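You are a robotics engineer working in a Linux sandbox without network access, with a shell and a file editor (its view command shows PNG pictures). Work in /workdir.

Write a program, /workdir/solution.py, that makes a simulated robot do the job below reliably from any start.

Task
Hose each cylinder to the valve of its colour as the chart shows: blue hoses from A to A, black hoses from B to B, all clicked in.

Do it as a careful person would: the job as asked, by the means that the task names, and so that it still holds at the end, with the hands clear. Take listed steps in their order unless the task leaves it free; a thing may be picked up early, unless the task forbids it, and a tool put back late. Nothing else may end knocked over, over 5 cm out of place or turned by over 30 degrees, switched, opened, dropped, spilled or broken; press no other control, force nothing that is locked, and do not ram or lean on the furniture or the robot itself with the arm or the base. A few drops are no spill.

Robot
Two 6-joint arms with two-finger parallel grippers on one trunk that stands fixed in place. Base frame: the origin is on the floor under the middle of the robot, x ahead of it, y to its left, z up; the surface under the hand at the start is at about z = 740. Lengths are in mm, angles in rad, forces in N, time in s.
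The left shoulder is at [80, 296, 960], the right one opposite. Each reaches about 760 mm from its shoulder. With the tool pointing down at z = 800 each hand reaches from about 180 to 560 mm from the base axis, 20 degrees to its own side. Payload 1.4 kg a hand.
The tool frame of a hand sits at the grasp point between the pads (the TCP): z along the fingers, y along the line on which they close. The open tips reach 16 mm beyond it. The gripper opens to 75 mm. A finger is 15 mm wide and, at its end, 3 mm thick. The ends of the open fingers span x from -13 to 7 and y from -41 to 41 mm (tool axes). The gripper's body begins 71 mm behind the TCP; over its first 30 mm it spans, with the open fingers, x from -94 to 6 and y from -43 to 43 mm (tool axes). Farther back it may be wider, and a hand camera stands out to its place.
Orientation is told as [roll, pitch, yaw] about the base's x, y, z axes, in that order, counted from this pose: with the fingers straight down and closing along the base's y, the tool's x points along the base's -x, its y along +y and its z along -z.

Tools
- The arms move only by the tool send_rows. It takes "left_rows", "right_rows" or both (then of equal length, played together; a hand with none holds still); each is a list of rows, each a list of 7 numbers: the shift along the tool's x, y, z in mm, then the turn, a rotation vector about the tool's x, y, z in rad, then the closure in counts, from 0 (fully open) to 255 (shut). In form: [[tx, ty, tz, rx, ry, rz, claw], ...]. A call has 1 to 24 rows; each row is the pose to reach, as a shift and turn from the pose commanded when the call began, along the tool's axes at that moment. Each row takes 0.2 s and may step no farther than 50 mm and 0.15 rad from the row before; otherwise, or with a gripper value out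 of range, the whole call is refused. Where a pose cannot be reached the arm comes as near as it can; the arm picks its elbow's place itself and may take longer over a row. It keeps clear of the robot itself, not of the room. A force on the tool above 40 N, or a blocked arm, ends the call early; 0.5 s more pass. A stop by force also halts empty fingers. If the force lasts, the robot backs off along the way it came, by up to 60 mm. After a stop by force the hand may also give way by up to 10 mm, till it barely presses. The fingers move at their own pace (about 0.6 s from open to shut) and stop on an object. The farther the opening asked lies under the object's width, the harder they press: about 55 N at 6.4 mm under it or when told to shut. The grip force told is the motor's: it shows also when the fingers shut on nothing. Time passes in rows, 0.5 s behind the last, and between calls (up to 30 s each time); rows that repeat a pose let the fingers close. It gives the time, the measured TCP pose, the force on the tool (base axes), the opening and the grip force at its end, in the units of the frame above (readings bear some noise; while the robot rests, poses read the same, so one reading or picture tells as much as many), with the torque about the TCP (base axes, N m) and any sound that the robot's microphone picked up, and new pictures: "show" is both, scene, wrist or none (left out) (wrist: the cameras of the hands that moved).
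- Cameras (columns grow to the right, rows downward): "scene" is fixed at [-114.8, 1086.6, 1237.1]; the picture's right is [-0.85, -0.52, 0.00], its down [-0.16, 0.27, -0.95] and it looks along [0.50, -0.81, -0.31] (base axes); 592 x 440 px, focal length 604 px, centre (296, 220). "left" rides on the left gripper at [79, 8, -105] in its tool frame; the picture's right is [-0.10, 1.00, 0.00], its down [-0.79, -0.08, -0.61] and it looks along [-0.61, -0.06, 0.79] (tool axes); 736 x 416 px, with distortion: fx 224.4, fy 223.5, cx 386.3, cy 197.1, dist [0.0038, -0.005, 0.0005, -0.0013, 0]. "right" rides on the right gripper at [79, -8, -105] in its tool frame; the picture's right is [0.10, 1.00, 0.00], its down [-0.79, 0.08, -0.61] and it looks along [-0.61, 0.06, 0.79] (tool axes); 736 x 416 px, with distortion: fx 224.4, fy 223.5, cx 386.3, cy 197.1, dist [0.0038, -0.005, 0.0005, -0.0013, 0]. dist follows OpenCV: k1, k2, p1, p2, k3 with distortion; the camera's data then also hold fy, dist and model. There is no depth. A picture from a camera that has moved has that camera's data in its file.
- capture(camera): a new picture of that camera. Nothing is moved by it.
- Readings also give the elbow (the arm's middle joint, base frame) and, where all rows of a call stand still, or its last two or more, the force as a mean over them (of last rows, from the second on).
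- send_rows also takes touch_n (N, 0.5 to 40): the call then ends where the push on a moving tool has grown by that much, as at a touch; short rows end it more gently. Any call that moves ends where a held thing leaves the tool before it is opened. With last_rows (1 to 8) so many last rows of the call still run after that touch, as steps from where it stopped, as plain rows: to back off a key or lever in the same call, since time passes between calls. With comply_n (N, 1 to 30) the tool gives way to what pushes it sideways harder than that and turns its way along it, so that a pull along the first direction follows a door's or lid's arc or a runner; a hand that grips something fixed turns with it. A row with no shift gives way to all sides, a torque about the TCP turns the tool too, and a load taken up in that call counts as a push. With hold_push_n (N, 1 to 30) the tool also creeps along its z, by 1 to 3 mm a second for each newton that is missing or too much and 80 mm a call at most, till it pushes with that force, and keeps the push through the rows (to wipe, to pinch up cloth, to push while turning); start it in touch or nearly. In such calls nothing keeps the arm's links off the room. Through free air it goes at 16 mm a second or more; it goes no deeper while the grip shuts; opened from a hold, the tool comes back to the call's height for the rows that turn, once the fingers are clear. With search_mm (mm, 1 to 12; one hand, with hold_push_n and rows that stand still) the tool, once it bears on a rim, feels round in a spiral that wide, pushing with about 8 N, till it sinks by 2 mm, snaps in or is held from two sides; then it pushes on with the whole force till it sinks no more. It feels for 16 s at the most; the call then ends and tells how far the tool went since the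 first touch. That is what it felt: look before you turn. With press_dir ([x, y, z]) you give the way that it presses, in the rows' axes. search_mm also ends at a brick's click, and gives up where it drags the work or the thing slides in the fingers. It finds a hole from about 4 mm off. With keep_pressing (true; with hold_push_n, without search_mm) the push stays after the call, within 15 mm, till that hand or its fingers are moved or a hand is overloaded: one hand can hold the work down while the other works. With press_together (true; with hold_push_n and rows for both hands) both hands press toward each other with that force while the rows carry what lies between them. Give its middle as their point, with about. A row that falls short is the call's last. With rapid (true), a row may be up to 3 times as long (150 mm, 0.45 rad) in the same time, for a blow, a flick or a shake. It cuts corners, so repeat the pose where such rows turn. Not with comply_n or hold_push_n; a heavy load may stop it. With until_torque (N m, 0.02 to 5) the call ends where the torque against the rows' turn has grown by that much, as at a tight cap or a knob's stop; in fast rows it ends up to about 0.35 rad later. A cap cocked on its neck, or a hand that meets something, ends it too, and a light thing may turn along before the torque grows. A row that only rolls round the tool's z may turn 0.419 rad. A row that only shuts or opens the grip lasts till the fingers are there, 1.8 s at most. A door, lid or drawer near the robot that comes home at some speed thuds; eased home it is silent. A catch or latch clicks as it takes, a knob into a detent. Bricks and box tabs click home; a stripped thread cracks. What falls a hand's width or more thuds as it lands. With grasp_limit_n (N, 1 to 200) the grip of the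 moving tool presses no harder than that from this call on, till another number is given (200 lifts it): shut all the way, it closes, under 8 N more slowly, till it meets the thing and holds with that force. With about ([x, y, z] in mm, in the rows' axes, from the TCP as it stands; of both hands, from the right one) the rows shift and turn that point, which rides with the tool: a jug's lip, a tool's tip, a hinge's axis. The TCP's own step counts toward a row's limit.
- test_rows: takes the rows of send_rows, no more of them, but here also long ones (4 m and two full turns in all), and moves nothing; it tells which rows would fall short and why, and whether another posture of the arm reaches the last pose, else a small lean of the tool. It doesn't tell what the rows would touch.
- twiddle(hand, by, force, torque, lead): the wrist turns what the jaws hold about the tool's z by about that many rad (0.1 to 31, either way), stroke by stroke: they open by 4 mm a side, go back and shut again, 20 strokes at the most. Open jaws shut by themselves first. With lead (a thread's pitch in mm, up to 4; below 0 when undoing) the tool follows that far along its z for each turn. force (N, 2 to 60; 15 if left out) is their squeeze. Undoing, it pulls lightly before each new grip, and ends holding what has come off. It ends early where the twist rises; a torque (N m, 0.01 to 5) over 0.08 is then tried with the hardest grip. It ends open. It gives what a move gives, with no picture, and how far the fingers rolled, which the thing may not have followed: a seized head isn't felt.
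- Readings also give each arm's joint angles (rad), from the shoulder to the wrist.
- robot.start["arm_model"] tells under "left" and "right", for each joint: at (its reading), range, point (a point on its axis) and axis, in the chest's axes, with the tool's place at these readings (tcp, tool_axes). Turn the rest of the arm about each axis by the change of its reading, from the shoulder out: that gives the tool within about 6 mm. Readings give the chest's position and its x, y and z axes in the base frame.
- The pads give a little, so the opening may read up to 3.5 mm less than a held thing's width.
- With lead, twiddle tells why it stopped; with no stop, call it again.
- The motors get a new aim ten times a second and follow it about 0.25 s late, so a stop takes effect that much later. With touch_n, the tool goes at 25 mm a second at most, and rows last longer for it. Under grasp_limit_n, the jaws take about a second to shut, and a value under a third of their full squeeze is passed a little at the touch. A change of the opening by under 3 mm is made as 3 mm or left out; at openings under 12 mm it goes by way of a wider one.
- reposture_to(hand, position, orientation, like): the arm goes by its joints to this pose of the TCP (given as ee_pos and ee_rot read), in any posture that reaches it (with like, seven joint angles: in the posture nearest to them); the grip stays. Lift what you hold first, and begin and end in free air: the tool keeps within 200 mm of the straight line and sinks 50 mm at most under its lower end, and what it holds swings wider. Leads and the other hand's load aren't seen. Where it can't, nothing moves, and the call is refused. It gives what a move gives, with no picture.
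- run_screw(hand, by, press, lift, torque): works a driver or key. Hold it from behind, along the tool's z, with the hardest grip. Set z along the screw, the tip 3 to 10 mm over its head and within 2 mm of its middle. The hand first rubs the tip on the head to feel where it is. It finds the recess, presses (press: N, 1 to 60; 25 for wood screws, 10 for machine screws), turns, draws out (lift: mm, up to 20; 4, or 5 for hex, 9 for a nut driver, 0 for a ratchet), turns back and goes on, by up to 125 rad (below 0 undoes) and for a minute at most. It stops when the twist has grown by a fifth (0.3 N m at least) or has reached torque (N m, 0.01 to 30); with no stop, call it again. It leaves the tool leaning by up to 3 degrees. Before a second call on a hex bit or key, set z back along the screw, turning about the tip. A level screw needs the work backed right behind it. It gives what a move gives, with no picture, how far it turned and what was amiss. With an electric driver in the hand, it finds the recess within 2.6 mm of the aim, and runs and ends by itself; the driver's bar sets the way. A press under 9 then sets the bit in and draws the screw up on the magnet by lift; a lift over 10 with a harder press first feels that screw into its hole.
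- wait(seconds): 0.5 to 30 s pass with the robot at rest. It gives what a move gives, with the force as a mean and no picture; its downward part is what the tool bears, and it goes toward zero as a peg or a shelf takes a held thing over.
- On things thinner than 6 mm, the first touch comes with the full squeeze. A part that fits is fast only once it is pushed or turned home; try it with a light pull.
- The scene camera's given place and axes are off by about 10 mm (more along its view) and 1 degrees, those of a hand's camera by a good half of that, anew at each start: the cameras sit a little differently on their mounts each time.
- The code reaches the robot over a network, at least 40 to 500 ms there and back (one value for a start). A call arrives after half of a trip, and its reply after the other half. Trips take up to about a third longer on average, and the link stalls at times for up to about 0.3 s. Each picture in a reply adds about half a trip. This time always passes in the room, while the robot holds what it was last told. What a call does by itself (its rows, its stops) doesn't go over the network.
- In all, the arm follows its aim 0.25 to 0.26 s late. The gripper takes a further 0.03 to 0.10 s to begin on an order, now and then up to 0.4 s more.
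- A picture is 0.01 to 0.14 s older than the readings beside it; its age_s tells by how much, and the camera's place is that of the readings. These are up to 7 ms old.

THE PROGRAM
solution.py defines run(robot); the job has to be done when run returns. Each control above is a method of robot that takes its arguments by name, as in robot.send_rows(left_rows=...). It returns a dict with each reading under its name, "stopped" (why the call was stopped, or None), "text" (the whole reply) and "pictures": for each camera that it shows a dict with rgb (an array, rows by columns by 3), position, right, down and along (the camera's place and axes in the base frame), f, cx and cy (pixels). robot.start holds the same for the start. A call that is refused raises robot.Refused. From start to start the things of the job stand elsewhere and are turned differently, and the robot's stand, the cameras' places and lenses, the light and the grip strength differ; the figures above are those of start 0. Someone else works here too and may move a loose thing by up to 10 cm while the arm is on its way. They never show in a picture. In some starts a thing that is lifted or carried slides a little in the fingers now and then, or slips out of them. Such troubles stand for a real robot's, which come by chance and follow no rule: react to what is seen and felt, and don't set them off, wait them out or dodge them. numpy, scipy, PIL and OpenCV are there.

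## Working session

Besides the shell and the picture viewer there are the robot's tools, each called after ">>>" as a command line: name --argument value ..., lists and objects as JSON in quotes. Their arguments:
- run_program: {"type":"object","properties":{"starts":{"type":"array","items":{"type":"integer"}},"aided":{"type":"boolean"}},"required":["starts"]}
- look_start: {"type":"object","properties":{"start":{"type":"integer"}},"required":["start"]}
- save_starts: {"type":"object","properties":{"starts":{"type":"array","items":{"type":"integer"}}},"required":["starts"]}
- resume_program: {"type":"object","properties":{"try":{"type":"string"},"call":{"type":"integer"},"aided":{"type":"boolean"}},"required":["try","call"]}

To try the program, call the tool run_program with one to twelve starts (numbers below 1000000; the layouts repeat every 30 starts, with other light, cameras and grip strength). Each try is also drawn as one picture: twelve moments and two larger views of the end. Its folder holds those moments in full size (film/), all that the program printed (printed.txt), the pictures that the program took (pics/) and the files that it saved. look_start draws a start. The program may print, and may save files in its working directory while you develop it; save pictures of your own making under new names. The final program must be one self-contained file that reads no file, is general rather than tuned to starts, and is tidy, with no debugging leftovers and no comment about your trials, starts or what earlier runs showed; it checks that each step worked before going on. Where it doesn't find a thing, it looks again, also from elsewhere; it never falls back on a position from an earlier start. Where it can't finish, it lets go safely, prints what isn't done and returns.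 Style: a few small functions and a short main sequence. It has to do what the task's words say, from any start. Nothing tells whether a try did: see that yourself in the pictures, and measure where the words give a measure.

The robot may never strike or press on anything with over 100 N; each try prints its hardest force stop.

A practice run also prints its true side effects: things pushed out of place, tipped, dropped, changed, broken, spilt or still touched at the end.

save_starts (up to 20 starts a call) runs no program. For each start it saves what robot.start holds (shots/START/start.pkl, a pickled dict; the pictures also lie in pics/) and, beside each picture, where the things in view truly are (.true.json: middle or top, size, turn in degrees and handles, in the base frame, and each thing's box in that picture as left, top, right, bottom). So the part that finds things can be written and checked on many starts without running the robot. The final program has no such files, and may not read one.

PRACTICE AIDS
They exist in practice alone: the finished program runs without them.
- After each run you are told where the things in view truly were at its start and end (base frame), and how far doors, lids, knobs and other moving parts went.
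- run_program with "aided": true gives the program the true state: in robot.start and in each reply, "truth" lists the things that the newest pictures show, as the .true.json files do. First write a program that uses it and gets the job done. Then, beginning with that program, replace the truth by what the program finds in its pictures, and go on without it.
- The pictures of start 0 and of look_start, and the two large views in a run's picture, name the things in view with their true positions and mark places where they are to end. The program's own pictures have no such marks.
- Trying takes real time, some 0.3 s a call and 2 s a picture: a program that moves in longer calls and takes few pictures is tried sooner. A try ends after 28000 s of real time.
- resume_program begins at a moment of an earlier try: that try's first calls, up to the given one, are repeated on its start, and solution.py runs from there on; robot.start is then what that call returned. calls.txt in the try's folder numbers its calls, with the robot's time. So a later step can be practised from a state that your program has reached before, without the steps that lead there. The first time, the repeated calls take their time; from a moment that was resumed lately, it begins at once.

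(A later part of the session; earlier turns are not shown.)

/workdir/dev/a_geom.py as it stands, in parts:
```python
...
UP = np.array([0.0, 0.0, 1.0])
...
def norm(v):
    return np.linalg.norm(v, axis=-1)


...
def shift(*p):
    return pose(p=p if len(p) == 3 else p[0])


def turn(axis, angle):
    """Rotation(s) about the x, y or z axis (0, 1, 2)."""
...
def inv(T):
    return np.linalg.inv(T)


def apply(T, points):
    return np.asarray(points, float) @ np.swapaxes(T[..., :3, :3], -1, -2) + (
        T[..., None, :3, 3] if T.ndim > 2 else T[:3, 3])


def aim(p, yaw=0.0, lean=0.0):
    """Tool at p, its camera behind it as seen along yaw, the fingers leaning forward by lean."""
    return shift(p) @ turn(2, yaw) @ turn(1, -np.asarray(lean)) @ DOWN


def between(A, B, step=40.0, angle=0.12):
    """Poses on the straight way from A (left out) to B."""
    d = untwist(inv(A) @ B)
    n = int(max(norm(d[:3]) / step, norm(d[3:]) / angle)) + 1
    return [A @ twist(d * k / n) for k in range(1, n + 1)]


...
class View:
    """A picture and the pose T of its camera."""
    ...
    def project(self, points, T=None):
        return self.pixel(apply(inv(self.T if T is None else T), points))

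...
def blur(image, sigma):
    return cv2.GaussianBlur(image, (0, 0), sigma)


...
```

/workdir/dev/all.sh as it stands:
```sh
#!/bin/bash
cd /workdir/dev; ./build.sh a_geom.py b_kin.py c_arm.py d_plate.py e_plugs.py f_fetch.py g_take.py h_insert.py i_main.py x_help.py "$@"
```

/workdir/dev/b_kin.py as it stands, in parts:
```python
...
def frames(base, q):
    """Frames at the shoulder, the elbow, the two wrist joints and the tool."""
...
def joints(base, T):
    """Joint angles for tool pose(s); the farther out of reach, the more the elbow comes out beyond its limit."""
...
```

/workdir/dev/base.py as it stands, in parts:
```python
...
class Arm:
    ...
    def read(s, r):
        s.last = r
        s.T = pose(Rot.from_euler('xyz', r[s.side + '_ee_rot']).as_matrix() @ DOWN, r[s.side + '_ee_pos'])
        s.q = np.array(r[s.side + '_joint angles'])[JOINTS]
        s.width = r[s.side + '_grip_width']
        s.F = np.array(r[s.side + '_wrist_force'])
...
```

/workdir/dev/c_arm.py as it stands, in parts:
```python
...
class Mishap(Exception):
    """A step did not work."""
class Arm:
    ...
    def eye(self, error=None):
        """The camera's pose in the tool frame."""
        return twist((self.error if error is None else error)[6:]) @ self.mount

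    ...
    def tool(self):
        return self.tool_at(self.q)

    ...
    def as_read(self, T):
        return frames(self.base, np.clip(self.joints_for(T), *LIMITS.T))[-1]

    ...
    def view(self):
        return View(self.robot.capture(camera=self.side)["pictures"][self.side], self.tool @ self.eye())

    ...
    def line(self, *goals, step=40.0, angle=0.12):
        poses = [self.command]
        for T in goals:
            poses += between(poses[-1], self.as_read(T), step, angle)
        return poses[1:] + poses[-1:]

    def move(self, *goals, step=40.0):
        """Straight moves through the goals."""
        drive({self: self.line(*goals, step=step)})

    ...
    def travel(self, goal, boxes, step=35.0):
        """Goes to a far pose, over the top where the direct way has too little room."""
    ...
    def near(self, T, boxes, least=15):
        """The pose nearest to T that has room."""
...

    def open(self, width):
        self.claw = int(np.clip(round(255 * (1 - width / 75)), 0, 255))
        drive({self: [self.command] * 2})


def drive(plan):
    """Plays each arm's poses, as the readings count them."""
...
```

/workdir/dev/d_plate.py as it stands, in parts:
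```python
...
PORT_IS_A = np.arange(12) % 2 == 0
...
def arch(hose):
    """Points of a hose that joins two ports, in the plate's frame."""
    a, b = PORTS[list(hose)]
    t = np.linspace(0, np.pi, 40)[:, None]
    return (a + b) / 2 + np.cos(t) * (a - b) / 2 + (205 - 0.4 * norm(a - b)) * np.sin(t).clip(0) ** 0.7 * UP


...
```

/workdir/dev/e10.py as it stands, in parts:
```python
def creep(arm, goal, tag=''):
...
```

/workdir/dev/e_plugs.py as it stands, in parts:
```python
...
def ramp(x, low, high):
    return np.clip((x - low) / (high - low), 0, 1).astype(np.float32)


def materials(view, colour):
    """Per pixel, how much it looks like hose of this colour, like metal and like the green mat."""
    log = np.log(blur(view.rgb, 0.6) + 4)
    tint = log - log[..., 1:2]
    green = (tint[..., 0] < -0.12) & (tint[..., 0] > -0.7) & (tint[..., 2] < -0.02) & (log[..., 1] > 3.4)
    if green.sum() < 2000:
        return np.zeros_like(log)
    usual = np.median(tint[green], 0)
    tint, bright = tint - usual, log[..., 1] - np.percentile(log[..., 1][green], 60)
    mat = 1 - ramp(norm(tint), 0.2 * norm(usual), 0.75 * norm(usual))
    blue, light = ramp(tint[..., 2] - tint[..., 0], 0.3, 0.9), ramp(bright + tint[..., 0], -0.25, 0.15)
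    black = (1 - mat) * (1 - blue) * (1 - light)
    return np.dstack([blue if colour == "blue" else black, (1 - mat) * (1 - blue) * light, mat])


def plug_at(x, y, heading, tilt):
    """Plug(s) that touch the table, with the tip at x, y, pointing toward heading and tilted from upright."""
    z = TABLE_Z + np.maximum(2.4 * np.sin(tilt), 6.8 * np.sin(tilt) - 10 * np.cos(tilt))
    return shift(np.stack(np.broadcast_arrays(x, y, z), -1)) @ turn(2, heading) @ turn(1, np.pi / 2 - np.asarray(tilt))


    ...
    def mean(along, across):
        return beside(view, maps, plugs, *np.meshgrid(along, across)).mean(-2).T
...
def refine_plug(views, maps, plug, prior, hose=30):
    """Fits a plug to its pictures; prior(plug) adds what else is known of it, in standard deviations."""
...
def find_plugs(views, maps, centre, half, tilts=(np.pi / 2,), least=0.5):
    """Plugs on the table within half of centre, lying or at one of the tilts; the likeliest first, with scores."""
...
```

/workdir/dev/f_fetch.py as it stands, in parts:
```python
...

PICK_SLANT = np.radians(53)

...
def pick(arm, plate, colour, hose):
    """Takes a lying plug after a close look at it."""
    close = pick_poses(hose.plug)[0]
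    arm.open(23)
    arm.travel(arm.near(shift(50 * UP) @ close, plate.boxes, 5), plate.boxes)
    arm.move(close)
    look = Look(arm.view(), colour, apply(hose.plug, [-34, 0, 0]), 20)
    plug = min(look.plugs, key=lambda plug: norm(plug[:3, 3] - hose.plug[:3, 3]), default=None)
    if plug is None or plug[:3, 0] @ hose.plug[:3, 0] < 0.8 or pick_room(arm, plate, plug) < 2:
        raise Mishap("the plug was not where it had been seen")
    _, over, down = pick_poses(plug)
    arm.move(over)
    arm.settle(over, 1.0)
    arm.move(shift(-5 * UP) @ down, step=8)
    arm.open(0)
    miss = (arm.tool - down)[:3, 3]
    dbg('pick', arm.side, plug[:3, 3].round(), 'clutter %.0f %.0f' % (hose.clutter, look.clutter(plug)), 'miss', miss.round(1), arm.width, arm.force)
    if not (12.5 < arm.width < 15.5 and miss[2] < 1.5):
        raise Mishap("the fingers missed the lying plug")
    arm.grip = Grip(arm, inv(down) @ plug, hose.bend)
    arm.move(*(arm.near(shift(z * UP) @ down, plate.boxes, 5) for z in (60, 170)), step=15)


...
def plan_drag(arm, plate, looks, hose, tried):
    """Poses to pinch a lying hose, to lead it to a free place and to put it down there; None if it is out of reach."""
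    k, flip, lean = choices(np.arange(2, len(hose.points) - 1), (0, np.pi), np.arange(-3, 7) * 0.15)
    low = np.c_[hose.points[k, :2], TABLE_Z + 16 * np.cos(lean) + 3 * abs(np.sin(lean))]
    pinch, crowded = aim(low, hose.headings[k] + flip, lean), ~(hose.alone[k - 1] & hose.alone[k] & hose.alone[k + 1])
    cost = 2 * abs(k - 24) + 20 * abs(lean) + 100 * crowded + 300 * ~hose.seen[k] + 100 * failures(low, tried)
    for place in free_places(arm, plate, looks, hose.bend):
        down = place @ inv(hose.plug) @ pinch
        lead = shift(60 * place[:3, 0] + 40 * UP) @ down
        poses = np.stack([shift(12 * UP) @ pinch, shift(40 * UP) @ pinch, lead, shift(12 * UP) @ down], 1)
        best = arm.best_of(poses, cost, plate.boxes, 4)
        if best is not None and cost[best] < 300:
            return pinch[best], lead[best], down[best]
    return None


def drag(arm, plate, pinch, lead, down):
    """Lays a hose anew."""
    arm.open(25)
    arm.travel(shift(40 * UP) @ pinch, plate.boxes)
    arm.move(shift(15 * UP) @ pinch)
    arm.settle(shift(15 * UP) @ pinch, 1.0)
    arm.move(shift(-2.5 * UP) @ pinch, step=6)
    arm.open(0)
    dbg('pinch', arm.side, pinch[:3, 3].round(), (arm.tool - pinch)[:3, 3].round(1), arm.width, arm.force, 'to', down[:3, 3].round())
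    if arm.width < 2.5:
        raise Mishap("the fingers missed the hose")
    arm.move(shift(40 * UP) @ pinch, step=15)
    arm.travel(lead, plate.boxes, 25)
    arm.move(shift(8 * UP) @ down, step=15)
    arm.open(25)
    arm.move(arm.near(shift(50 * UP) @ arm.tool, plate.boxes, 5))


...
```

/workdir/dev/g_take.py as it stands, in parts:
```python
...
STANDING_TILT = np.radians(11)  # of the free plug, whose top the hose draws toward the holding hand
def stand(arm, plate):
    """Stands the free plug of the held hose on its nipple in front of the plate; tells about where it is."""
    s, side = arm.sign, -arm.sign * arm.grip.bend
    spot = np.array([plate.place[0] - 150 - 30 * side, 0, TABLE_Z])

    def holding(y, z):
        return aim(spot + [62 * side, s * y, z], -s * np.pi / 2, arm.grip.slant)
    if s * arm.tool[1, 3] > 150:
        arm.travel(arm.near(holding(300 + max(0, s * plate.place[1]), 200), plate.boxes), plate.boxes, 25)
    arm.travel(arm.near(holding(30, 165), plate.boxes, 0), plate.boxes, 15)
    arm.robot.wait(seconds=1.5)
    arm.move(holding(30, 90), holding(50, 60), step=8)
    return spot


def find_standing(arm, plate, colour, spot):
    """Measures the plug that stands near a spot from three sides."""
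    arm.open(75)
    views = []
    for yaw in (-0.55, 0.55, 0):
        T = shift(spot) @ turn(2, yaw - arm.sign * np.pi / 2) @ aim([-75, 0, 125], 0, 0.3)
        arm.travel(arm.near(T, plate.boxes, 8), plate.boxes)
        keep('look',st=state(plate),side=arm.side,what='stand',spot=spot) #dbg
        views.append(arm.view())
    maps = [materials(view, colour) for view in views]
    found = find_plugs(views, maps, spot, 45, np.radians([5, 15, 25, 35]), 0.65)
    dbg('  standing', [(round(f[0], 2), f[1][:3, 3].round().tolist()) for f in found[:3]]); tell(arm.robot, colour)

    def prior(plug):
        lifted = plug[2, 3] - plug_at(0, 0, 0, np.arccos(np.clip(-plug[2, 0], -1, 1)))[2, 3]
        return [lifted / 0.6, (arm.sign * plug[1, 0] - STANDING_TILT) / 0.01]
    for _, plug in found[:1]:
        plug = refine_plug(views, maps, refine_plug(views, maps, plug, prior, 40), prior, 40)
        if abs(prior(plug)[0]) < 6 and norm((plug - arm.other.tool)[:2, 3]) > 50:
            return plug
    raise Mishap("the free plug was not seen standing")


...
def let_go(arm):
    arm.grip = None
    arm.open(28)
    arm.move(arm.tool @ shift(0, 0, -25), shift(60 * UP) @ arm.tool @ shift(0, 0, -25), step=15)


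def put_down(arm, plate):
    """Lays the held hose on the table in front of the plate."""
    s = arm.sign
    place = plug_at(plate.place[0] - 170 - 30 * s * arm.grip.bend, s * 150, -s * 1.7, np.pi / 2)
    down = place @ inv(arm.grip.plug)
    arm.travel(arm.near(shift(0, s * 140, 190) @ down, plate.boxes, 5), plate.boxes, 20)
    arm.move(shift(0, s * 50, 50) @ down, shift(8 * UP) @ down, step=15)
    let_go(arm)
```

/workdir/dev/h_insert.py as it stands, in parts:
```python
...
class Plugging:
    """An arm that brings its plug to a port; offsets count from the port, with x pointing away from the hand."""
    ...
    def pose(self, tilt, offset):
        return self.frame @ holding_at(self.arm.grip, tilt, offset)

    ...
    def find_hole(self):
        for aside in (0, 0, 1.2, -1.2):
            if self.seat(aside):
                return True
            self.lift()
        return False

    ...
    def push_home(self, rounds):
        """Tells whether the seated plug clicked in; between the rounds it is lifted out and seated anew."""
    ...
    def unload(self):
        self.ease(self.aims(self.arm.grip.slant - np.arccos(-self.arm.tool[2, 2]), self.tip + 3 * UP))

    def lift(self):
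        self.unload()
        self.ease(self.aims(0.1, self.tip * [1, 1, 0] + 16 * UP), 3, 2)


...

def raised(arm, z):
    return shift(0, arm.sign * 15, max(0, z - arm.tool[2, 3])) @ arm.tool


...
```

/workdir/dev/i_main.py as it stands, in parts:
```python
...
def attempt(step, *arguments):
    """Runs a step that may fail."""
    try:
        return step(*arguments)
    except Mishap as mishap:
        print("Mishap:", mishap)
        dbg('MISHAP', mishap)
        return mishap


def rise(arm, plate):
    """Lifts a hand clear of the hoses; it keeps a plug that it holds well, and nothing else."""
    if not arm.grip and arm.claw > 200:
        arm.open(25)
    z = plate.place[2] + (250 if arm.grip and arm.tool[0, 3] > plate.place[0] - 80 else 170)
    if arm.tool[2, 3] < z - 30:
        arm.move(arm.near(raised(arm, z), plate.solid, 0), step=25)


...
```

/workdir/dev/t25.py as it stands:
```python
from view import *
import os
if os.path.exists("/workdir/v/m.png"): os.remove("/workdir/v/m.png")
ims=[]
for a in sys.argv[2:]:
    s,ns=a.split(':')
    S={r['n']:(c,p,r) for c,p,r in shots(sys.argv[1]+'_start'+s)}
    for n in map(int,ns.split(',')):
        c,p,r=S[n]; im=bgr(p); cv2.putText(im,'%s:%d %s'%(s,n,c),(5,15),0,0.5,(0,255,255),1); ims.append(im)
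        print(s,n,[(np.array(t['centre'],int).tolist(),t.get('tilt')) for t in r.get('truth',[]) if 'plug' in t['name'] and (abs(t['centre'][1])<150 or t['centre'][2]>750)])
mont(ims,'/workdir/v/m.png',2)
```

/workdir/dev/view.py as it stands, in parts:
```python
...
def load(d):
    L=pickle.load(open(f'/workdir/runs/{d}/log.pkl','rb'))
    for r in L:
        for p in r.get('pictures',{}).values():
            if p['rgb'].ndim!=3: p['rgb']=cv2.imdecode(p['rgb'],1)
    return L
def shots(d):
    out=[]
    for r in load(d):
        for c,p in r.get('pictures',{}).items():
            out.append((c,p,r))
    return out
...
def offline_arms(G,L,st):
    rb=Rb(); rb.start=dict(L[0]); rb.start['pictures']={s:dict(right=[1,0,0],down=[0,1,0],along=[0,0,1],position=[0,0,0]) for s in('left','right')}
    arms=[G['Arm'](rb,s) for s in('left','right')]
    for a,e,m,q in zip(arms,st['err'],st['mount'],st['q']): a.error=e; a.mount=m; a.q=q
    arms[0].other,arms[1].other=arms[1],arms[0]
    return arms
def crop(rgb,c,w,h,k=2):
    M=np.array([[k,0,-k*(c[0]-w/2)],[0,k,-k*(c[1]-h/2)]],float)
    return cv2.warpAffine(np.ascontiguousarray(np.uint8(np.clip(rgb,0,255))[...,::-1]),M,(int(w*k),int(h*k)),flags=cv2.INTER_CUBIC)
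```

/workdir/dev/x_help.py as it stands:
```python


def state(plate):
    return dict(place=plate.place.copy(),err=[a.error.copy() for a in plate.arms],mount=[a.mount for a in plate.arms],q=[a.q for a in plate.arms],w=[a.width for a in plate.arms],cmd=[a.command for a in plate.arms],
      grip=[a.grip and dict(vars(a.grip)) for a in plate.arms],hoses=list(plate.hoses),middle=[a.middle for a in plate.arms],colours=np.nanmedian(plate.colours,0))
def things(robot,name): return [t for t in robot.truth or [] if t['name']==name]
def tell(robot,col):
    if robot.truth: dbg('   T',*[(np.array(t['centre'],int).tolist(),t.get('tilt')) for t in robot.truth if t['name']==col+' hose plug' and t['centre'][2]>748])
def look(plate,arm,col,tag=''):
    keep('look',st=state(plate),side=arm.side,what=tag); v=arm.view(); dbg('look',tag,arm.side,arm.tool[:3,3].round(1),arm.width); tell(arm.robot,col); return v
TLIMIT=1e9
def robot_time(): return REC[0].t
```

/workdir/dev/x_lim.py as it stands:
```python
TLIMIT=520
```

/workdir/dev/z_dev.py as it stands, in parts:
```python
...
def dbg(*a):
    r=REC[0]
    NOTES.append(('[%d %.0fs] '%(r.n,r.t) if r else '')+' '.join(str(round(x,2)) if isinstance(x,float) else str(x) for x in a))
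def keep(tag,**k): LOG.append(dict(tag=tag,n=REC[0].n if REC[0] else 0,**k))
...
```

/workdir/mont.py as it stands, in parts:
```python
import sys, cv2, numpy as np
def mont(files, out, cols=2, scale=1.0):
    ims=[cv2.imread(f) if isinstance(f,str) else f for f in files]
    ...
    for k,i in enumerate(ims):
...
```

View /workdir/v/m.png

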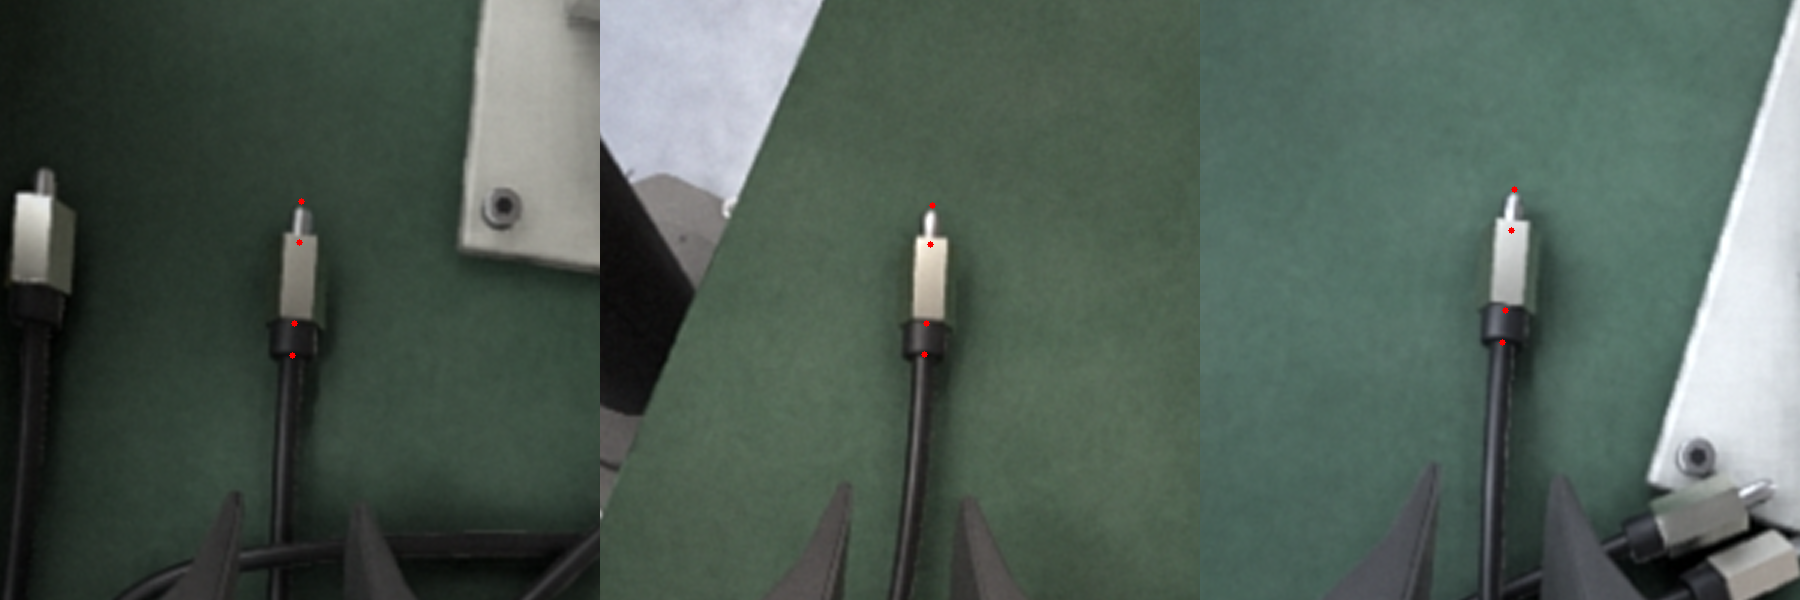

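```bash
cd /workdir/dev; awk '{n=substr($1,2)+0} n>=186 && n<=268' ../runs/043_start71/notes.txt | grep 'plug \[\|pinch' | sed -E 's/ +/ /g' | cut -c1-120 | head -50; python3 - <<'E'
from view import *
S=[(r['n'],p) for c,p,r in shots('043_start71') if 186<=r['n']<=268]
print([n for n,p in S])
E
```

```text
[193 400s] plug [ 262. -165. 747.] 61 clutter 24 seen 1.00 alone 0.67 turn 46 False room -33
[193 400s] plug [ 370. -324. 747.] 11 clutter 37 seen 0.76 alone 0.48 turn -62 False room -120
[193 400s] plug [ 378. -280. 747.] 79 clutter 397 seen 0.67 alone 0.39 turn 93 False room 131
[193 400s] plug [ 348. -281. 747.] 114 clutter 423 seen 0.70 alone 0.42 turn 62 False room 60
[195 404s] plug [ 371. -324. 747.] 10 clutter 1 seen 0.30 alone 0.27 turn 5 False room -125
[195 404s] plug [ 350. -280. 747.] 115 clutter 436 seen 0.91 alone 0.79 turn 160 True room 56
[195 404s] plug [ 380. -279. 747.] 82 clutter 395 seen 0.94 alone 0.82 turn 191 True room 130
[206 421s] pinch right [ 401. -455. 756.] [ 1.6 -0.2 -1.1] 4.7 [-0.4 -0.3 2.4] to [ 254. -561. 756.]
[214 433s] plug [ 263. -164. 747.] 60 clutter 31 seen 0.64 alone 0.55 turn -15 False room -35
[214 433s] plug [ 371. -328. 747.] 6 clutter 3 seen 0.85 alone 0.85 turn 108 False room -144
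[214 433s] plug [ 328. -404. 747.] 43 clutter 190 seen 0.97 alone 0.73 turn 201 True room -1
[216 436s] plug [ 371. -329. 747.] 5 clutter 8 seen 0.30 alone 0.27 turn 5 False room -152
[216 436s] plug [ 327. -404. 747.] 45 clutter 226 seen 0.09 alone 0.06 turn 5 False room 5
[216 436s] plug [ 298. -386. 747.] 92 clutter 292 seen 0.48 alone 0.03 turn -26 False room 74
[227 454s] pinch right [ 247. -563. 756.] [0. 5.7 3.9] 5.0 [0. 2.6 6.7] to [ 409. -552. 756.]
[235 466s] plug [ 370. -329. 747.] 5 clutter 3 seen 0.85 alone 0.79 turn 108 False room -152
[235 466s] plug [ 263. -165. 747.] 60 clutter 40 seen 0.79 alone 0.55 turn 62 False room -35
[235 466s] plug [ 397. -357. 747.] 79 clutter 248 seen 0.79 alone 0.76 turn 186 False room 106
[237 470s] plug [ 371. -330. 747.] 5 clutter 11 seen 0.30 alone 0.30 turn 5 False room -153
[237 470s] plug [ 398. -358. 747.] 80 clutter 256 seen 0.91 alone 0.82 turn -170 True room 99
[248 487s] pinch right [ 406. -544. 756.] [ 1.9 -2. -0.8] 4.7 [-0.5 0.5 2.5] to [ 357. -564. 756.]
[256 499s] plug [ 263. -164. 747.] 60 clutter 31 seen 0.97 alone 0.64 turn 46 False room -35
[256 499s] plug [ 371. -328. 747.] 6 clutter 5 seen 0.58 alone 0.55 turn 62 False room -146
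[256 499s] plug [ 397. -395. 747.] 55 clutter 460 seen 0.94 alone 0.85 turn 201 True room 91
[258 503s] plug [ 372. -330. 747.] 4 clutter 4 seen 0.30 alone 0.30 turn 5 False room -154
[258 503s] plug [ 362. -380. 747.] 101 clutter 256 seen 0.91 alone 0.79 turn -201 True room 29
[267 518s] pinch right [ 355. -563. 756.] [ 3.2 -3. 0.1] 4.3 [-0.5 -0.1 2.4] to [ 277. -556. 756.]
[193, 195, 197, 214, 216, 218, 235, 237, 239, 256, 258, 260]
```

```bash
cd /workdir/dev; python3 t25.py 043 71:195,216,237,258 74:45,47 >/dev/null
```

```text
Traceback (most recent call last):
  File "/workdir/dev/t25.py", line 9, in <module>
    c,p,r=S[n]; im=bgr(p); cv2.putText(im,'%s:%d %s'%(s,n,c),(5,15),0,0.5,(0,255,255),1); ims.append(im)
          ~^^^
KeyError: 45
```

View /workdir/v/m.png

```text
The path /workdir/v/m.png does not exist. Please provide a valid path.
```

```bash
cd /workdir/dev; sed -i 's/c,p,r=S\[n\];/n=max(k for k in S if k<=n); c,p,r=S[n];/' t25.py; python3 t25.py 043 71:195,216,237,258 74:46,48 >/dev/null;  awk '{n=substr($1,2)+0} n<=60' ../runs/043_start74/notes.txt | grep 'plug \[' | sed -E 's/ +/ /g' | cut -c1-120 | head -24
```

```text
(no output)
```

View /workdir/v/m.png

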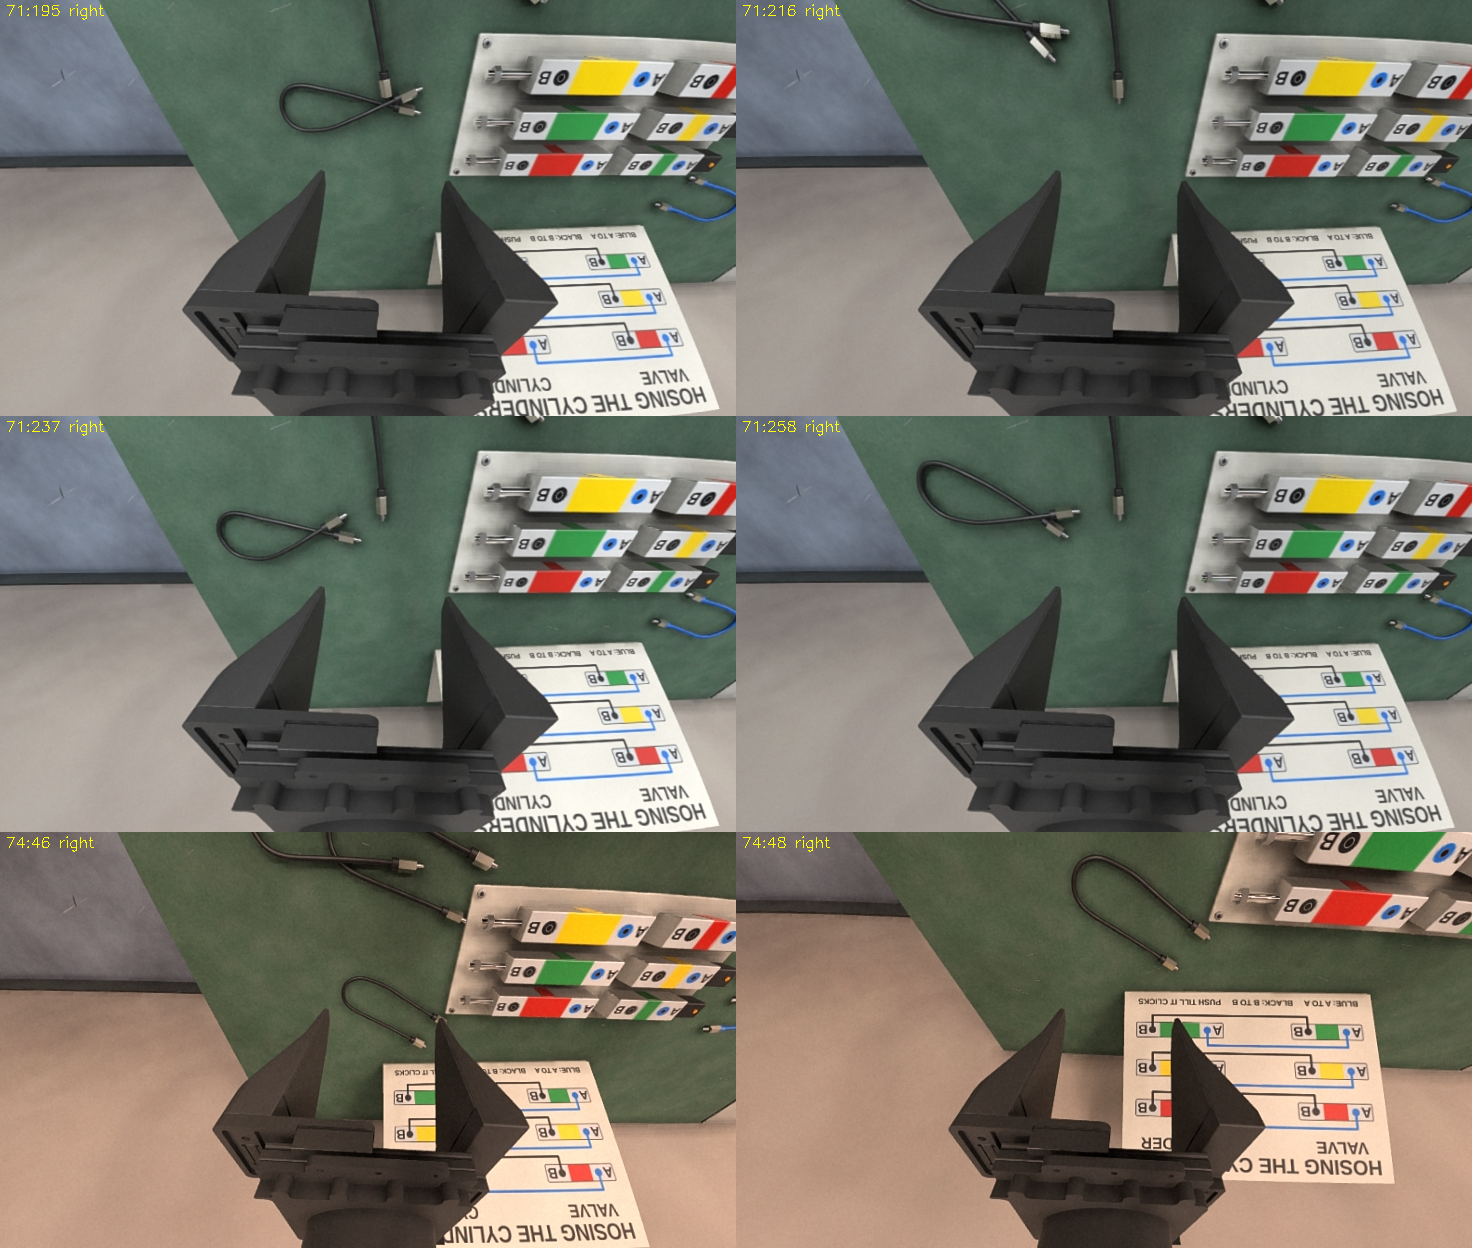

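```bash
cd /workdir/dev; python3 - <<'E'
s=open('e_plugs.py').read()
old=s[s.index("    green = (tint[..., 0] < -0.12)"):s.index("    blue, light = ")]
new='''    green = (abs(tint.sum(-1) + 0.7) < 0.42) & (tint.max(-1) < 0.12) & (log[..., 1] > 3.4)
    if green.sum() < 2000:
        return np.zeros_like(log)
    usual = np.median(tint[green], 0)
    tint, bright = tint - usual, log[..., 1] - np.percentile(log[..., 1][green], 60)
    mat = 1 - ramp(norm(tint) / -usual.sum(), 0.15, 0.56)
'''
open('e_plugs.py','w').write(s.replace(old,new))
E
cat > t47.py <<'E'
from view import *
import glob
exec(open('a_geom.py').read())
for d in sorted(glob.glob('/workdir/runs/043_*')):
    S=shots(d.split('/')[-1]); o=[]
    for side in('left','right'):
        P=[p for c,p,r in S if c==side][1:]; us=[]
        for p in P[:14]:
            log=np.log(blur(p['rgb'].astype(np.float32),0.6)+4); tint=log-log[...,1:2]
            green=(abs(tint.sum(-1)+0.7)<0.42)&(tint.max(-1)<0.12)&(log[...,1]>3.4)
            g=(log[...,1]>5.2)&(abs(tint).max(-1)<0.4)
            us.append(np.r_[np.median(tint[green],0)[[0,2]],np.median(tint[g],0)[[0,2]],green.mean()])
        us=np.array(us); o.append('%s sum %.2f..%.2f'%(np.nanmedian(us,0).round(2),us[:,:2].sum(1).min(),us[:,:2].sum(1).max()))
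    print(d[-2:],*o)
E
python3 t47.py 2>/dev/null
cat > t48.py <<'E'
# t48.py RUN start:n:colour ... standing fit
from view import *
G={'dbg':dbg,'keep':keep}
for f in 'a_geom b_kin c_arm d_plate e_plugs f_fetch g_take'.split(): exec(open(f+'.py').read(),G)
globals().update(G)
ims=[]
for a in sys.argv[2:]:
    s,n,col=a.split(':'); L=load(sys.argv[1]+'_start'+s); n=int(n)
    ks=[x for x in L if x.get('tag')=='look' and x['n']<n][-3:]; views=[]
    for k in ks:
        arms=offline_arms(G,L,k['st']); arm=arms[k['side']=='right']
        r=[x for x in L if x.get('pictures') and x['n']==k['n']+1][0]
        views.append(View(r['pictures'][k['side']],arm.tool@arm.eye()))
    maps=[materials(v,col) for v in views]; found=find_plugs(views,maps,k['spot'],45,np.radians([5,15,25,35]),0.65)
    def prior(plug):
        lifted = plug[2, 3] - plug_at(0, 0, 0, np.arccos(np.clip(-plug[2, 0], -1, 1)))[2, 3]
        return [lifted / 0.6, (arm.sign * plug[1, 0] - STANDING_TILT) / 0.01]
    plug=found[0][1]; p0=plug; plug=refine_plug(views,maps,refine_plug(views,maps,plug,prior,40),prior,40)
    print(a,round(found[0][0],2),p0[:3,3].round(),plug[:3,3].round(1),plug[:3,0].round(2),np.round(prior(plug),1),'holder',arm.other.tool[:3,3].round())
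    for v in views:
        c=v.project(apply(plug,[-25,0,0])); im=crop(v.rgb,c,90,120,2.7)
        for P,colr in((p0,(0,255,255)),(plug,(0,0,255))):
          for q in (v.project(apply(P,[[0,0,0],[-10,0,0],[-30,0,0],[-38,0,0]]))-c+[45,60])*2.7: cv2.circle(im,tuple(int(x) for x in q),2,colr,-1)
        ims.append(im)
mont(ims,'/workdir/v/m.png',6)
E
python3 t48.py 043 71:104:black 71:169:black 81:86:black 81:107:black
```

```text
62 [-0.25 -0.14 -0.   -0.02  0.16] sum -0.41..-0.37 [-0.23 -0.14  0.02 -0.02  0.21] sum -0.39..-0.35
65 [-0.24 -0.12  0.02 -0.01  0.19] sum -0.37..-0.34 [-0.27 -0.09  0.01  0.02  0.24] sum -0.36..-0.34
66 [-0.26 -0.2  -0.   -0.06  0.19] sum -0.46..-0.44 [-0.27 -0.17 -0.01 -0.04  0.2 ] sum -0.45..-0.42
68 [-0.19 -0.19  0.04 -0.07  0.16] sum -0.40..-0.37 [-0.26 -0.15 -0.01 -0.03  0.2 ] sum -0.42..-0.40
69 [-0.16 -0.24  0.06 -0.1   0.22] sum -0.41..-0.38 [-0.2  -0.23  0.03 -0.09  0.23] sum -0.43..-0.40
71 [-0.22 -0.19  0.03 -0.06  0.17] sum -0.42..-0.40 [-0.24 -0.17  0.01 -0.04  0.28] sum -0.41..-0.38
72 [-0.23 -0.13  0.01 -0.02  0.27] sum -0.37..-0.35 [-0.22 -0.13  0.02 -0.02  0.2 ] sum -0.36..-0.34
74 [-0.17 -0.19  0.1  -0.08  0.28] sum -0.37..-0.35 [-0.07 -0.28  0.15 -0.14  0.26] sum -0.36..-0.33
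75 [-0.23 -0.22  0.02 -0.08  0.2 ] sum -0.45..-0.43 [-0.3  -0.16 -0.05 -0.04  0.22] sum -0.47..-0.44
79 [-0.24 -0.18  0.01 -0.06  0.2 ] sum -0.42..-0.40 [-0.28 -0.15 -0.02 -0.03  0.23] sum -0.44..-0.41
81 [-0.21 -0.19  0.02 -0.06  0.17] sum -0.41..-0.39 [-0.2  -0.18  0.04 -0.05  0.24] sum -0.39..-0.36
83 [-0.27 -0.14 -0.01 -0.02  0.2 ] sum -0.42..-0.38 [-0.26 -0.16  0.01 -0.04  0.28] sum -0.43..-0.39
71:104:black 0.9 [260.  -8. 741.] [263.4  -6.2 744.6] [-0.15  0.19 -0.97] [ 6.7 -0.2] holder [204. -51. 799.]
71:169:black 0.9 [212.   0. 741.] [209.3   2.5 745.7] [ 0.14  0.19 -0.97] [ 8.5 -0.4] holder [268. -48. 800.]
81:86:black 0.69 [332.  15. 741.] [335.3  30.3 740.2] [-0.22  0.19 -0.96] [-0.9 -0.3] holder [393. -51. 800.]
81:107:black 0.76 [380. -24. 741.] [381.  -27.3 741.1] [ 0.32  0.19 -0.93] [ 0.4 -0.2] holder [393. -49. 801.]
```

View /workdir/v/m.png

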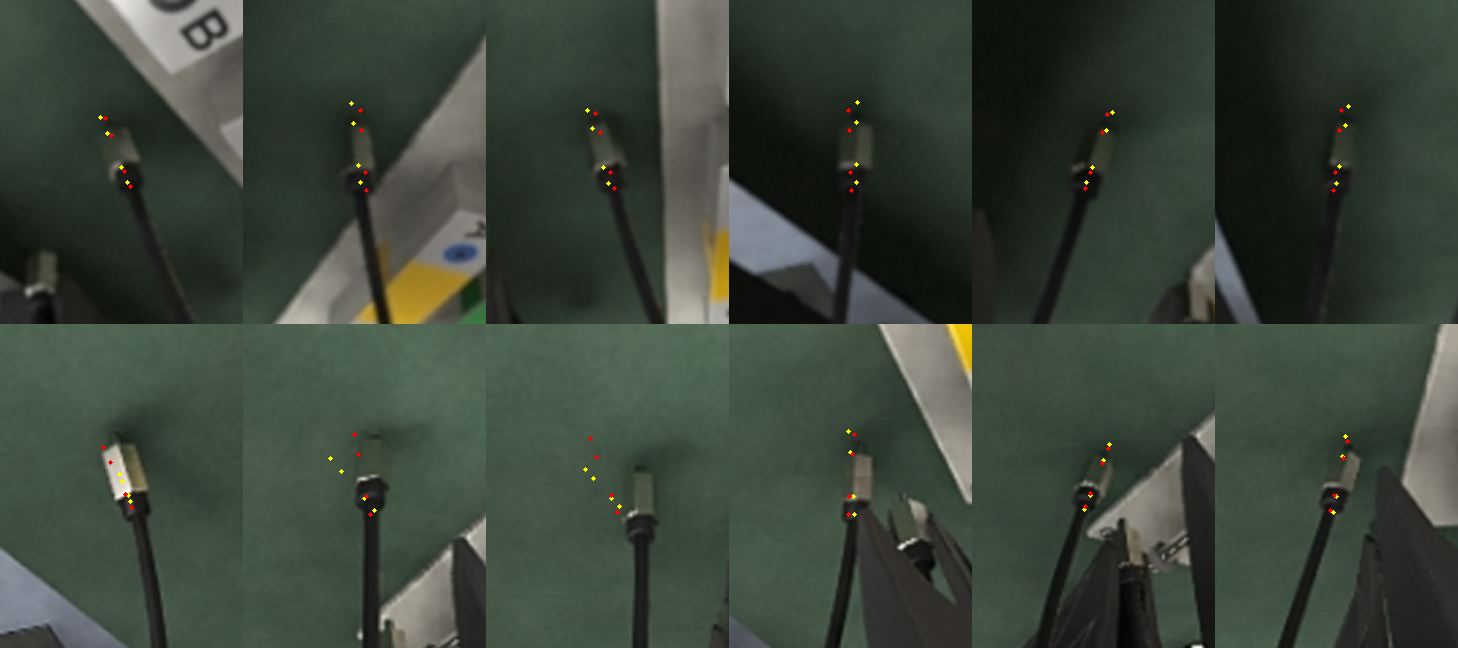

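```bash
cd /workdir/dev; sed -i 's/green = (abs(tint.sum(-1) + 0.7) < 0.42)/green = (abs(tint.sum(-1) + 0.55) < 0.33)/' e_plugs.py; cat > t49.py <<'E'
import glob,re,sys,ast,numpy as np
for d in sorted(sum((glob.glob('/workdir/runs/%s_*'%r) for r in sys.argv[1:]),[])):
    o=[]; drags=0
    try: T=open(d+'/notes.txt').read().split('\n')
    except: continue
    for l in T:
        if 'pinch' in l: drags+=1
        if '] pick ' in l: tag='P%d'%drags; drags=0
        if '   T ' in l:
            ps=[np.array(ast.literal_eval(m)) for m in re.findall(r'\[-?\d+, -?\d+, \d+\]',l)]
            held=[p for p in ps if 780<p[2]<800 and p[0]<400 and abs(p[1])<70]; free=[p for p in ps if 752<p[2]<775 and abs(p[1])<100]
            if held and free:
                h=min(held,key=lambda p:p[0]); f=min(free,key=lambda p:np.linalg.norm(p-h)); o.append('%s(%d,%d)'%(tag,abs(f[0]-h[0]),(f[1]-h[1])*-np.sign(h[1]))); tag='r'
    if o: print(d[-11:],*o)
E
python3 t49.py 043 042 041 040 039 | cut -c1-200 | tail -32
```

```text
041_start32 P0(58,38) P0(62,33) r(57,33)
041_start36 P0(62,27)
041_start39 P0(60,32)
041_start42 P3(55,61) r(44,85) r(43,85)
042_start32 P0(61,33) r(53,9) r(58,15) r(51,7) r(46,8) r(41,-4)
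042_start36 P0(61,36) r(57,30) r(59,32) r(55,26) r(63,21) r(57,28) r(71,22)
042_start39 P0(60,31) r(63,34) r(51,24) r(55,26) r(55,23) r(58,28) r(79,15)
042_start43 P0(58,36) r(53,24) r(61,28) r(53,25) r(56,30) r(58,31) r(74,21)
043_start62 P0(60,36) P0(64,33) P0(61,30)
043_start65 P0(50,-47) r(7,88)
043_start66 P0(60,31) P0(59,33)
043_start68 P0(60,33) P0(47,11) P0(144,93)
043_start69 P0(64,26) P0(58,32)
043_start71 P0(63,22) r(59,23) P1(59,35) r(60,34)
043_start72 P2(69,33)
043_start75 P0(59,33) P0(61,32) P1(59,33)
043_start79 P0(62,32) P0(57,33) P0(60,31)
043_start81 P1(40,47) r(16,2) P1(57,27)
043_start83 P0(62,33) P0(58,33) P0(62,33)
```

```bash
cd /workdir/dev; cat t41.py; ls ../shots | wc -l; python3 - <<'E'
import json,glob
f=sorted(glob.glob('/workdir/shots/1/**/*.true.json',recursive=True)); print(f); d=json.load(open(f[0])); print(str(d)[:500])
E
```

```text
from view import *
G={'dbg':dbg,'keep':keep}
for f in 'a_geom b_kin c_arm d_plate e_plugs f_fetch'.split(): exec(open(f+'.py').read(),G)
globals().update(G)
L=load('041_start42'); st=[r for r in L if r.get('tag')=='cal'][0]['st']; arms=offline_arms(G,L,st)
for a in arms: a.error=a.error*0
arm=arms[0]; H=np.arange(-180,180,10)
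def rng(ok):
    s=''; 
    for i,h in enumerate(H):
        if ok[i] and not ok[i-1]: s+='%d:'%h
        if ok[i] and not ok[(i+1)%len(H)]: s+='%d '%h
    return s or ('all' if ok.all() else '-')
for sl,rolls in ((53,[0]),(53,[-.15,0,.15]),(60,[-.15,0,.15])):
  S=np.radians(sl); print('slant',sl,rolls)
  for y in (500,400,300,200,100,0):
    row=[]
    for x in (200,260,320,400,480,560,620):
        ok=np.zeros(len(H),bool)
        for roll in rolls:
            P=plug_at(x,y,np.radians(H),np.pi/2); down=grasp(P,S,16,-19,roll)
            poses=np.stack([shift(22*UP-55*P[:,:3,0])@down,shift(22*UP)@down,down],1)
            ok|=arm.room(poses,[]).min(1)>6
        row.append('%-20s'%rng(ok))
    print('%3d'%y,*row)
30
['/workdir/shots/1/pics/000_left.true.json', '/workdir/shots/1/pics/000_right.true.json', '/workdir/shots/1/pics/000_scene.true.json']
{'time_s': 0.0, 'things': [{'name': 'blue air hose', 'centre': [343.0, 220.0, 750.0], 'corners': [[345.0, 134.0, 747.0], [388.0, 260.0, 755.0], [334.0, 281.0, 751.0], [287.0, 156.0, 746.0]], 'top_z': 756.0, 'box': [406, 61, 524, 142]}, {'name': 'blue hose plug', 'centre': [282.0, 140.0, 746.0], 'size': [15.0, 13.0, 38.0], 'yaw': -20.0, 'tilt': 90, 'foot_top_z': [740.0, 753.0], 'box': [389, 50, 422, 68]}, {'name': 'blue hose plug', 'centre': [340.0, 119.0, 747.0], 'size': [15.0, 13.0, 38.0], 'yaw
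```

```bash
cd /workdir/dev; sed -i 's/for sl,rolls in .*/for sl,rolls in ((53,[0]),(57,[0])):/; s/for y in (500,400,300,200,100,0)/for y in (400,300,200,100)/' t41.py; python3 t41.py
```

```text
slant 53 [0]
400 -100 100:            -70 80:              -110:-50 60:150      -90:-30 60:120       -80:-40 70:100       -60:-50 70:90        -50:-50 70:70       
300 -100 100:            -80 80:              -140:-60 60:140      -110:-50 50:110      -90:-50 50:90        -80:-60 60:80        -70:-60 60:70       
200 -100 100:            -80 80:              -150:-60 60:110      -120:-60 30:90       -100:-70 40:80       -90:-70 50:60        -70:-70 50:50       
100 -100 160:            -170:-90 80:80       -150:-80 60:70       -130:-80 30:70       -110:-80 30:60       -90:-80 40:50        -80:-80 40:40       
slant 57 [0]
400 -100 100:            -70 80:              -120:-50 60:160      -90:-30 70:130       -80:-40 70:110       -70:-50 70:90        -50:-50 70:70       
300 -100 100:            -80 80:              -150:-60 60:150      -110:-50 50:110      -90:-50 50:90        -80:-60 60:80        -70:-60 60:70       
200 -100 100:            -80 80:              -160:-60 60:120      -130:-70 30:90       -110:-70 40:80       -90:-70 50:70        -70:-70 50:50       
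100 -100 100:            -180:-90 80:90       -160:-80 60:80       -130:-80 20:70       -110:-80 30:60       -90:-80 40:50        -80:-80 40:40       
```

```bash
cd /workdir/dev; python3 - <<'E'
def sub(f,*pairs):
    s=open(f).read()
    for a,b in pairs:
        assert s.count(a)==1,(f,a,s.count(a))
        s=s.replace(a,b)
    open(f,'w').write(s)
open('ed.py','w').write('''def sub(f,*pairs):
    s=open(f).read()
    for a,b in pairs:
        assert s.count(a)==1,(f,a,s.count(a))
        s=s.replace(a,b)
    open(f,'w').write(s)
''')
sub('c_arm.py',('''    def open(self, width):''','''    def creep(self, goal):
        """Goes in short steps; where something holds the hand back, it gives way again. Tells whether it got there."""
        steps = len(between(self.command, self.as_read(goal), 13, 0.13))
        way = np.linspace(joints(self.base, self.command), joints(self.base, self.as_read(goal)), steps + 1)
        poses = frames(self.base, way)[-1]
        lags = [] #dbg
        for last, T in zip(poses, poses[1:]):
            drive({self: [T]})
            lags.append(round(norm((self.read - T)[:3, 3]))) #dbg
            if norm((self.read - T)[:3, 3]) > 14:
                drive({self: [last]})
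                dbg('  held', self.side, lags)
                return False
        if max(lags) > 9: dbg('  crept', self.side, lags)
        return True

    def open(self, width):'''))
sub('f_fetch.py',("PICK_SLANT = np.radians(53)","PICK_SLANT = np.radians(56)"),
("if not (12.5 < arm.width < 15.5 and","if not (11.6 < arm.width < 15.5 and"),
("lead = shift(60 * place[:3, 0] + 40 * UP) @ down","lead = shift(20 * place[:3, 0] + 100 * UP) @ down"),
("    arm.move(shift(8 * UP) @ down, step=15)\n    arm.open(25)","    arm.move(shift(8 * UP) @ down, step=12)\n    arm.open(25)"))
sub('g_take.py',("find_plugs(views, maps, spot, 45,","find_plugs(views, maps, spot + [0, -15 * arm.sign * -1, 0], 65,".replace("-15 * arm.sign * -1","15 * arm.sign")),
("[lifted / 0.6,","[lifted / 1.2,"),("abs(prior(plug)[0]) < 6 and norm((plug - arm.other.tool)[:2, 3]) > 50","abs(prior(plug)[0]) < 8 and norm((plug - arm.other.tool)[:2, 3]) > 40"),
("place = plug_at(plate.place[0] - 170 - 30 * s * arm.grip.bend,","place = plug_at(max(plate.place[0] - 170 - 30 * s * arm.grip.bend, 240),"),
('''        arm.travel(arm.near(holding(300 + max(0, s * plate.place[1]), 200), plate.boxes), plate.boxes, 25)
''','''        arm.travel(arm.near(holding(300 + max(0, s * plate.place[1]), 200), plate.boxes), plate.boxes, 25)
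        keep('hang', st=state(plate), side=arm.side, bend=arm.grip.bend); arm.view() #dbg
'''),
('''    arm.robot.wait(seconds=1.5)
''','''    arm.robot.wait(seconds=1.5)
    keep('hang', st=state(plate), side=arm.side, bend=arm.grip.bend); arm.view() #dbg
'''))
s=open('h_insert.py').read()
s=s[:s.index('def raised(')]+'''def raised(T, z):
    return shift(max(0, z - T[2, 3]) * UP) @ T


def withdraw(arm, plate, hoses):
    """Takes a hand up out of these hoses; one that is caught on an upper corner of the gripper is shed sideways."""
    start, top = arm.tool, plate.place[2] + 160
    if not arm.grip:
        start = start @ shift(-94, 0, -85) @ turn(1, 0.13) @ shift(94, 0, 85)
    if not hoses:
        return arm.move(start, raised(start, top), step=20)
    corners = apply(inv(plate.T) @ start, [[-94, 43, -80], [-94, -43, -80]])
    gaps = norm(corners[:, None] - np.concatenate([arch(hose) for hose in hoses])).min(1)
    for away in np.sign(gaps[0] - gaps[1]) * np.array([0, 50, -50, 85, -85]):
        aside = start @ shift(-44, away, 0) @ turn(2, away / 120) @ shift(44, 0, 0)
        dbg('withdraw', arm.side, away, gaps.round()) if away else None
        if arm.creep(aside) and arm.creep(raised(aside, top)):
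            return
        if away: arm.other.view(); arm.view() #dbg
        arm.creep(aside)
    raise Mishap("the " + arm.side + " hand is caught in a hose")


def plug_in(plate, hose, stances):
    """Brings both held plugs to their ports; none is pushed home before both sit in their holes."""
    ends = [Plugging(arm, plate, port, *stance) for arm, port, stance in zip(plate.arms, hose, stances)]
    first, second = sorted(ends, key=lambda end: end.arm.grip.plug[2, 3])
    height, before = 155 if plate.hoses else 50, list(plate.hoses)
    front = [shift(0, end.arm.sign * 15, 0) @ raised(end.arm.tool, plate.place[2] + height + 20) for end in ends]
    over = [end.pose(0, [12, 0, height]) for end in ends]

    def go(*goals):
        for poses in goals:
            drive({end.arm: end.arm.line(T, step=25, angle=0.08) for end, T in zip(ends, poses)})
    go(front, over, [end.pose(end.tilt, [12, 0, 14]) for end in ends])
    keep('over', st=state(plate)) #dbg
    failed = next((end for end in (first, second) if not end.find_hole()), None)
    if failed or not first.push_home(2):
        for end in ends:
            end.lift()
        for end in ends:
            withdraw(end.arm, plate, before)
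        go(front)
        let_go((failed or first).arm)
        raise Mishap("a plug did not go into its port")
    plate.hoses.append(hose)
    first.unload()
    second.push_home(5)
    second.unload()
    for arm in plate.arms:
        arm.grip = None
        arm.open(28)
    keep('open', st=state(plate)) #dbg
    for arm in plate.arms[::1 if PORT_IS_A[hose[0]] else -1]:
        withdraw(arm, plate, before)
    return second.clicked
'''
open('h_insert.py','w').write(s)
sub('i_main.py',("arm.near(raised(arm, z), plate.solid, 0)","arm.near(raised(arm.tool, z), plate.solid, 0)"))
E
python3 - <<'E'
import numpy as np
exec(open('/workdir/dev/a_geom.py').read())
T=aim([0,0,0],0,np.radians(55)); S=T@shift(-94,0,-85)@turn(1,0.13)@shift(94,0,85); print(S[:3,3],np.degrees(np.arccos(-S[2,2])))
E
grep -n "spot + \[0" g_take.py
```

```text
[-16.43462679   0.          -0.97564972] 47.55154866329929
36:    found = find_plugs(views, maps, spot + [0, 15 * arm.sign, 0], 65, np.radians([5, 15, 25, 35]), 0.65)
```

```bash
cd /workdir/dev; echo "TLIMIT=1500" > x_lim.py; sed -i 's/^        print("Mishap:", mishap)$/        pass  # print/' i_main.py; ./all.sh x_lim.py
```

```text
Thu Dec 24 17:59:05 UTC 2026
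```

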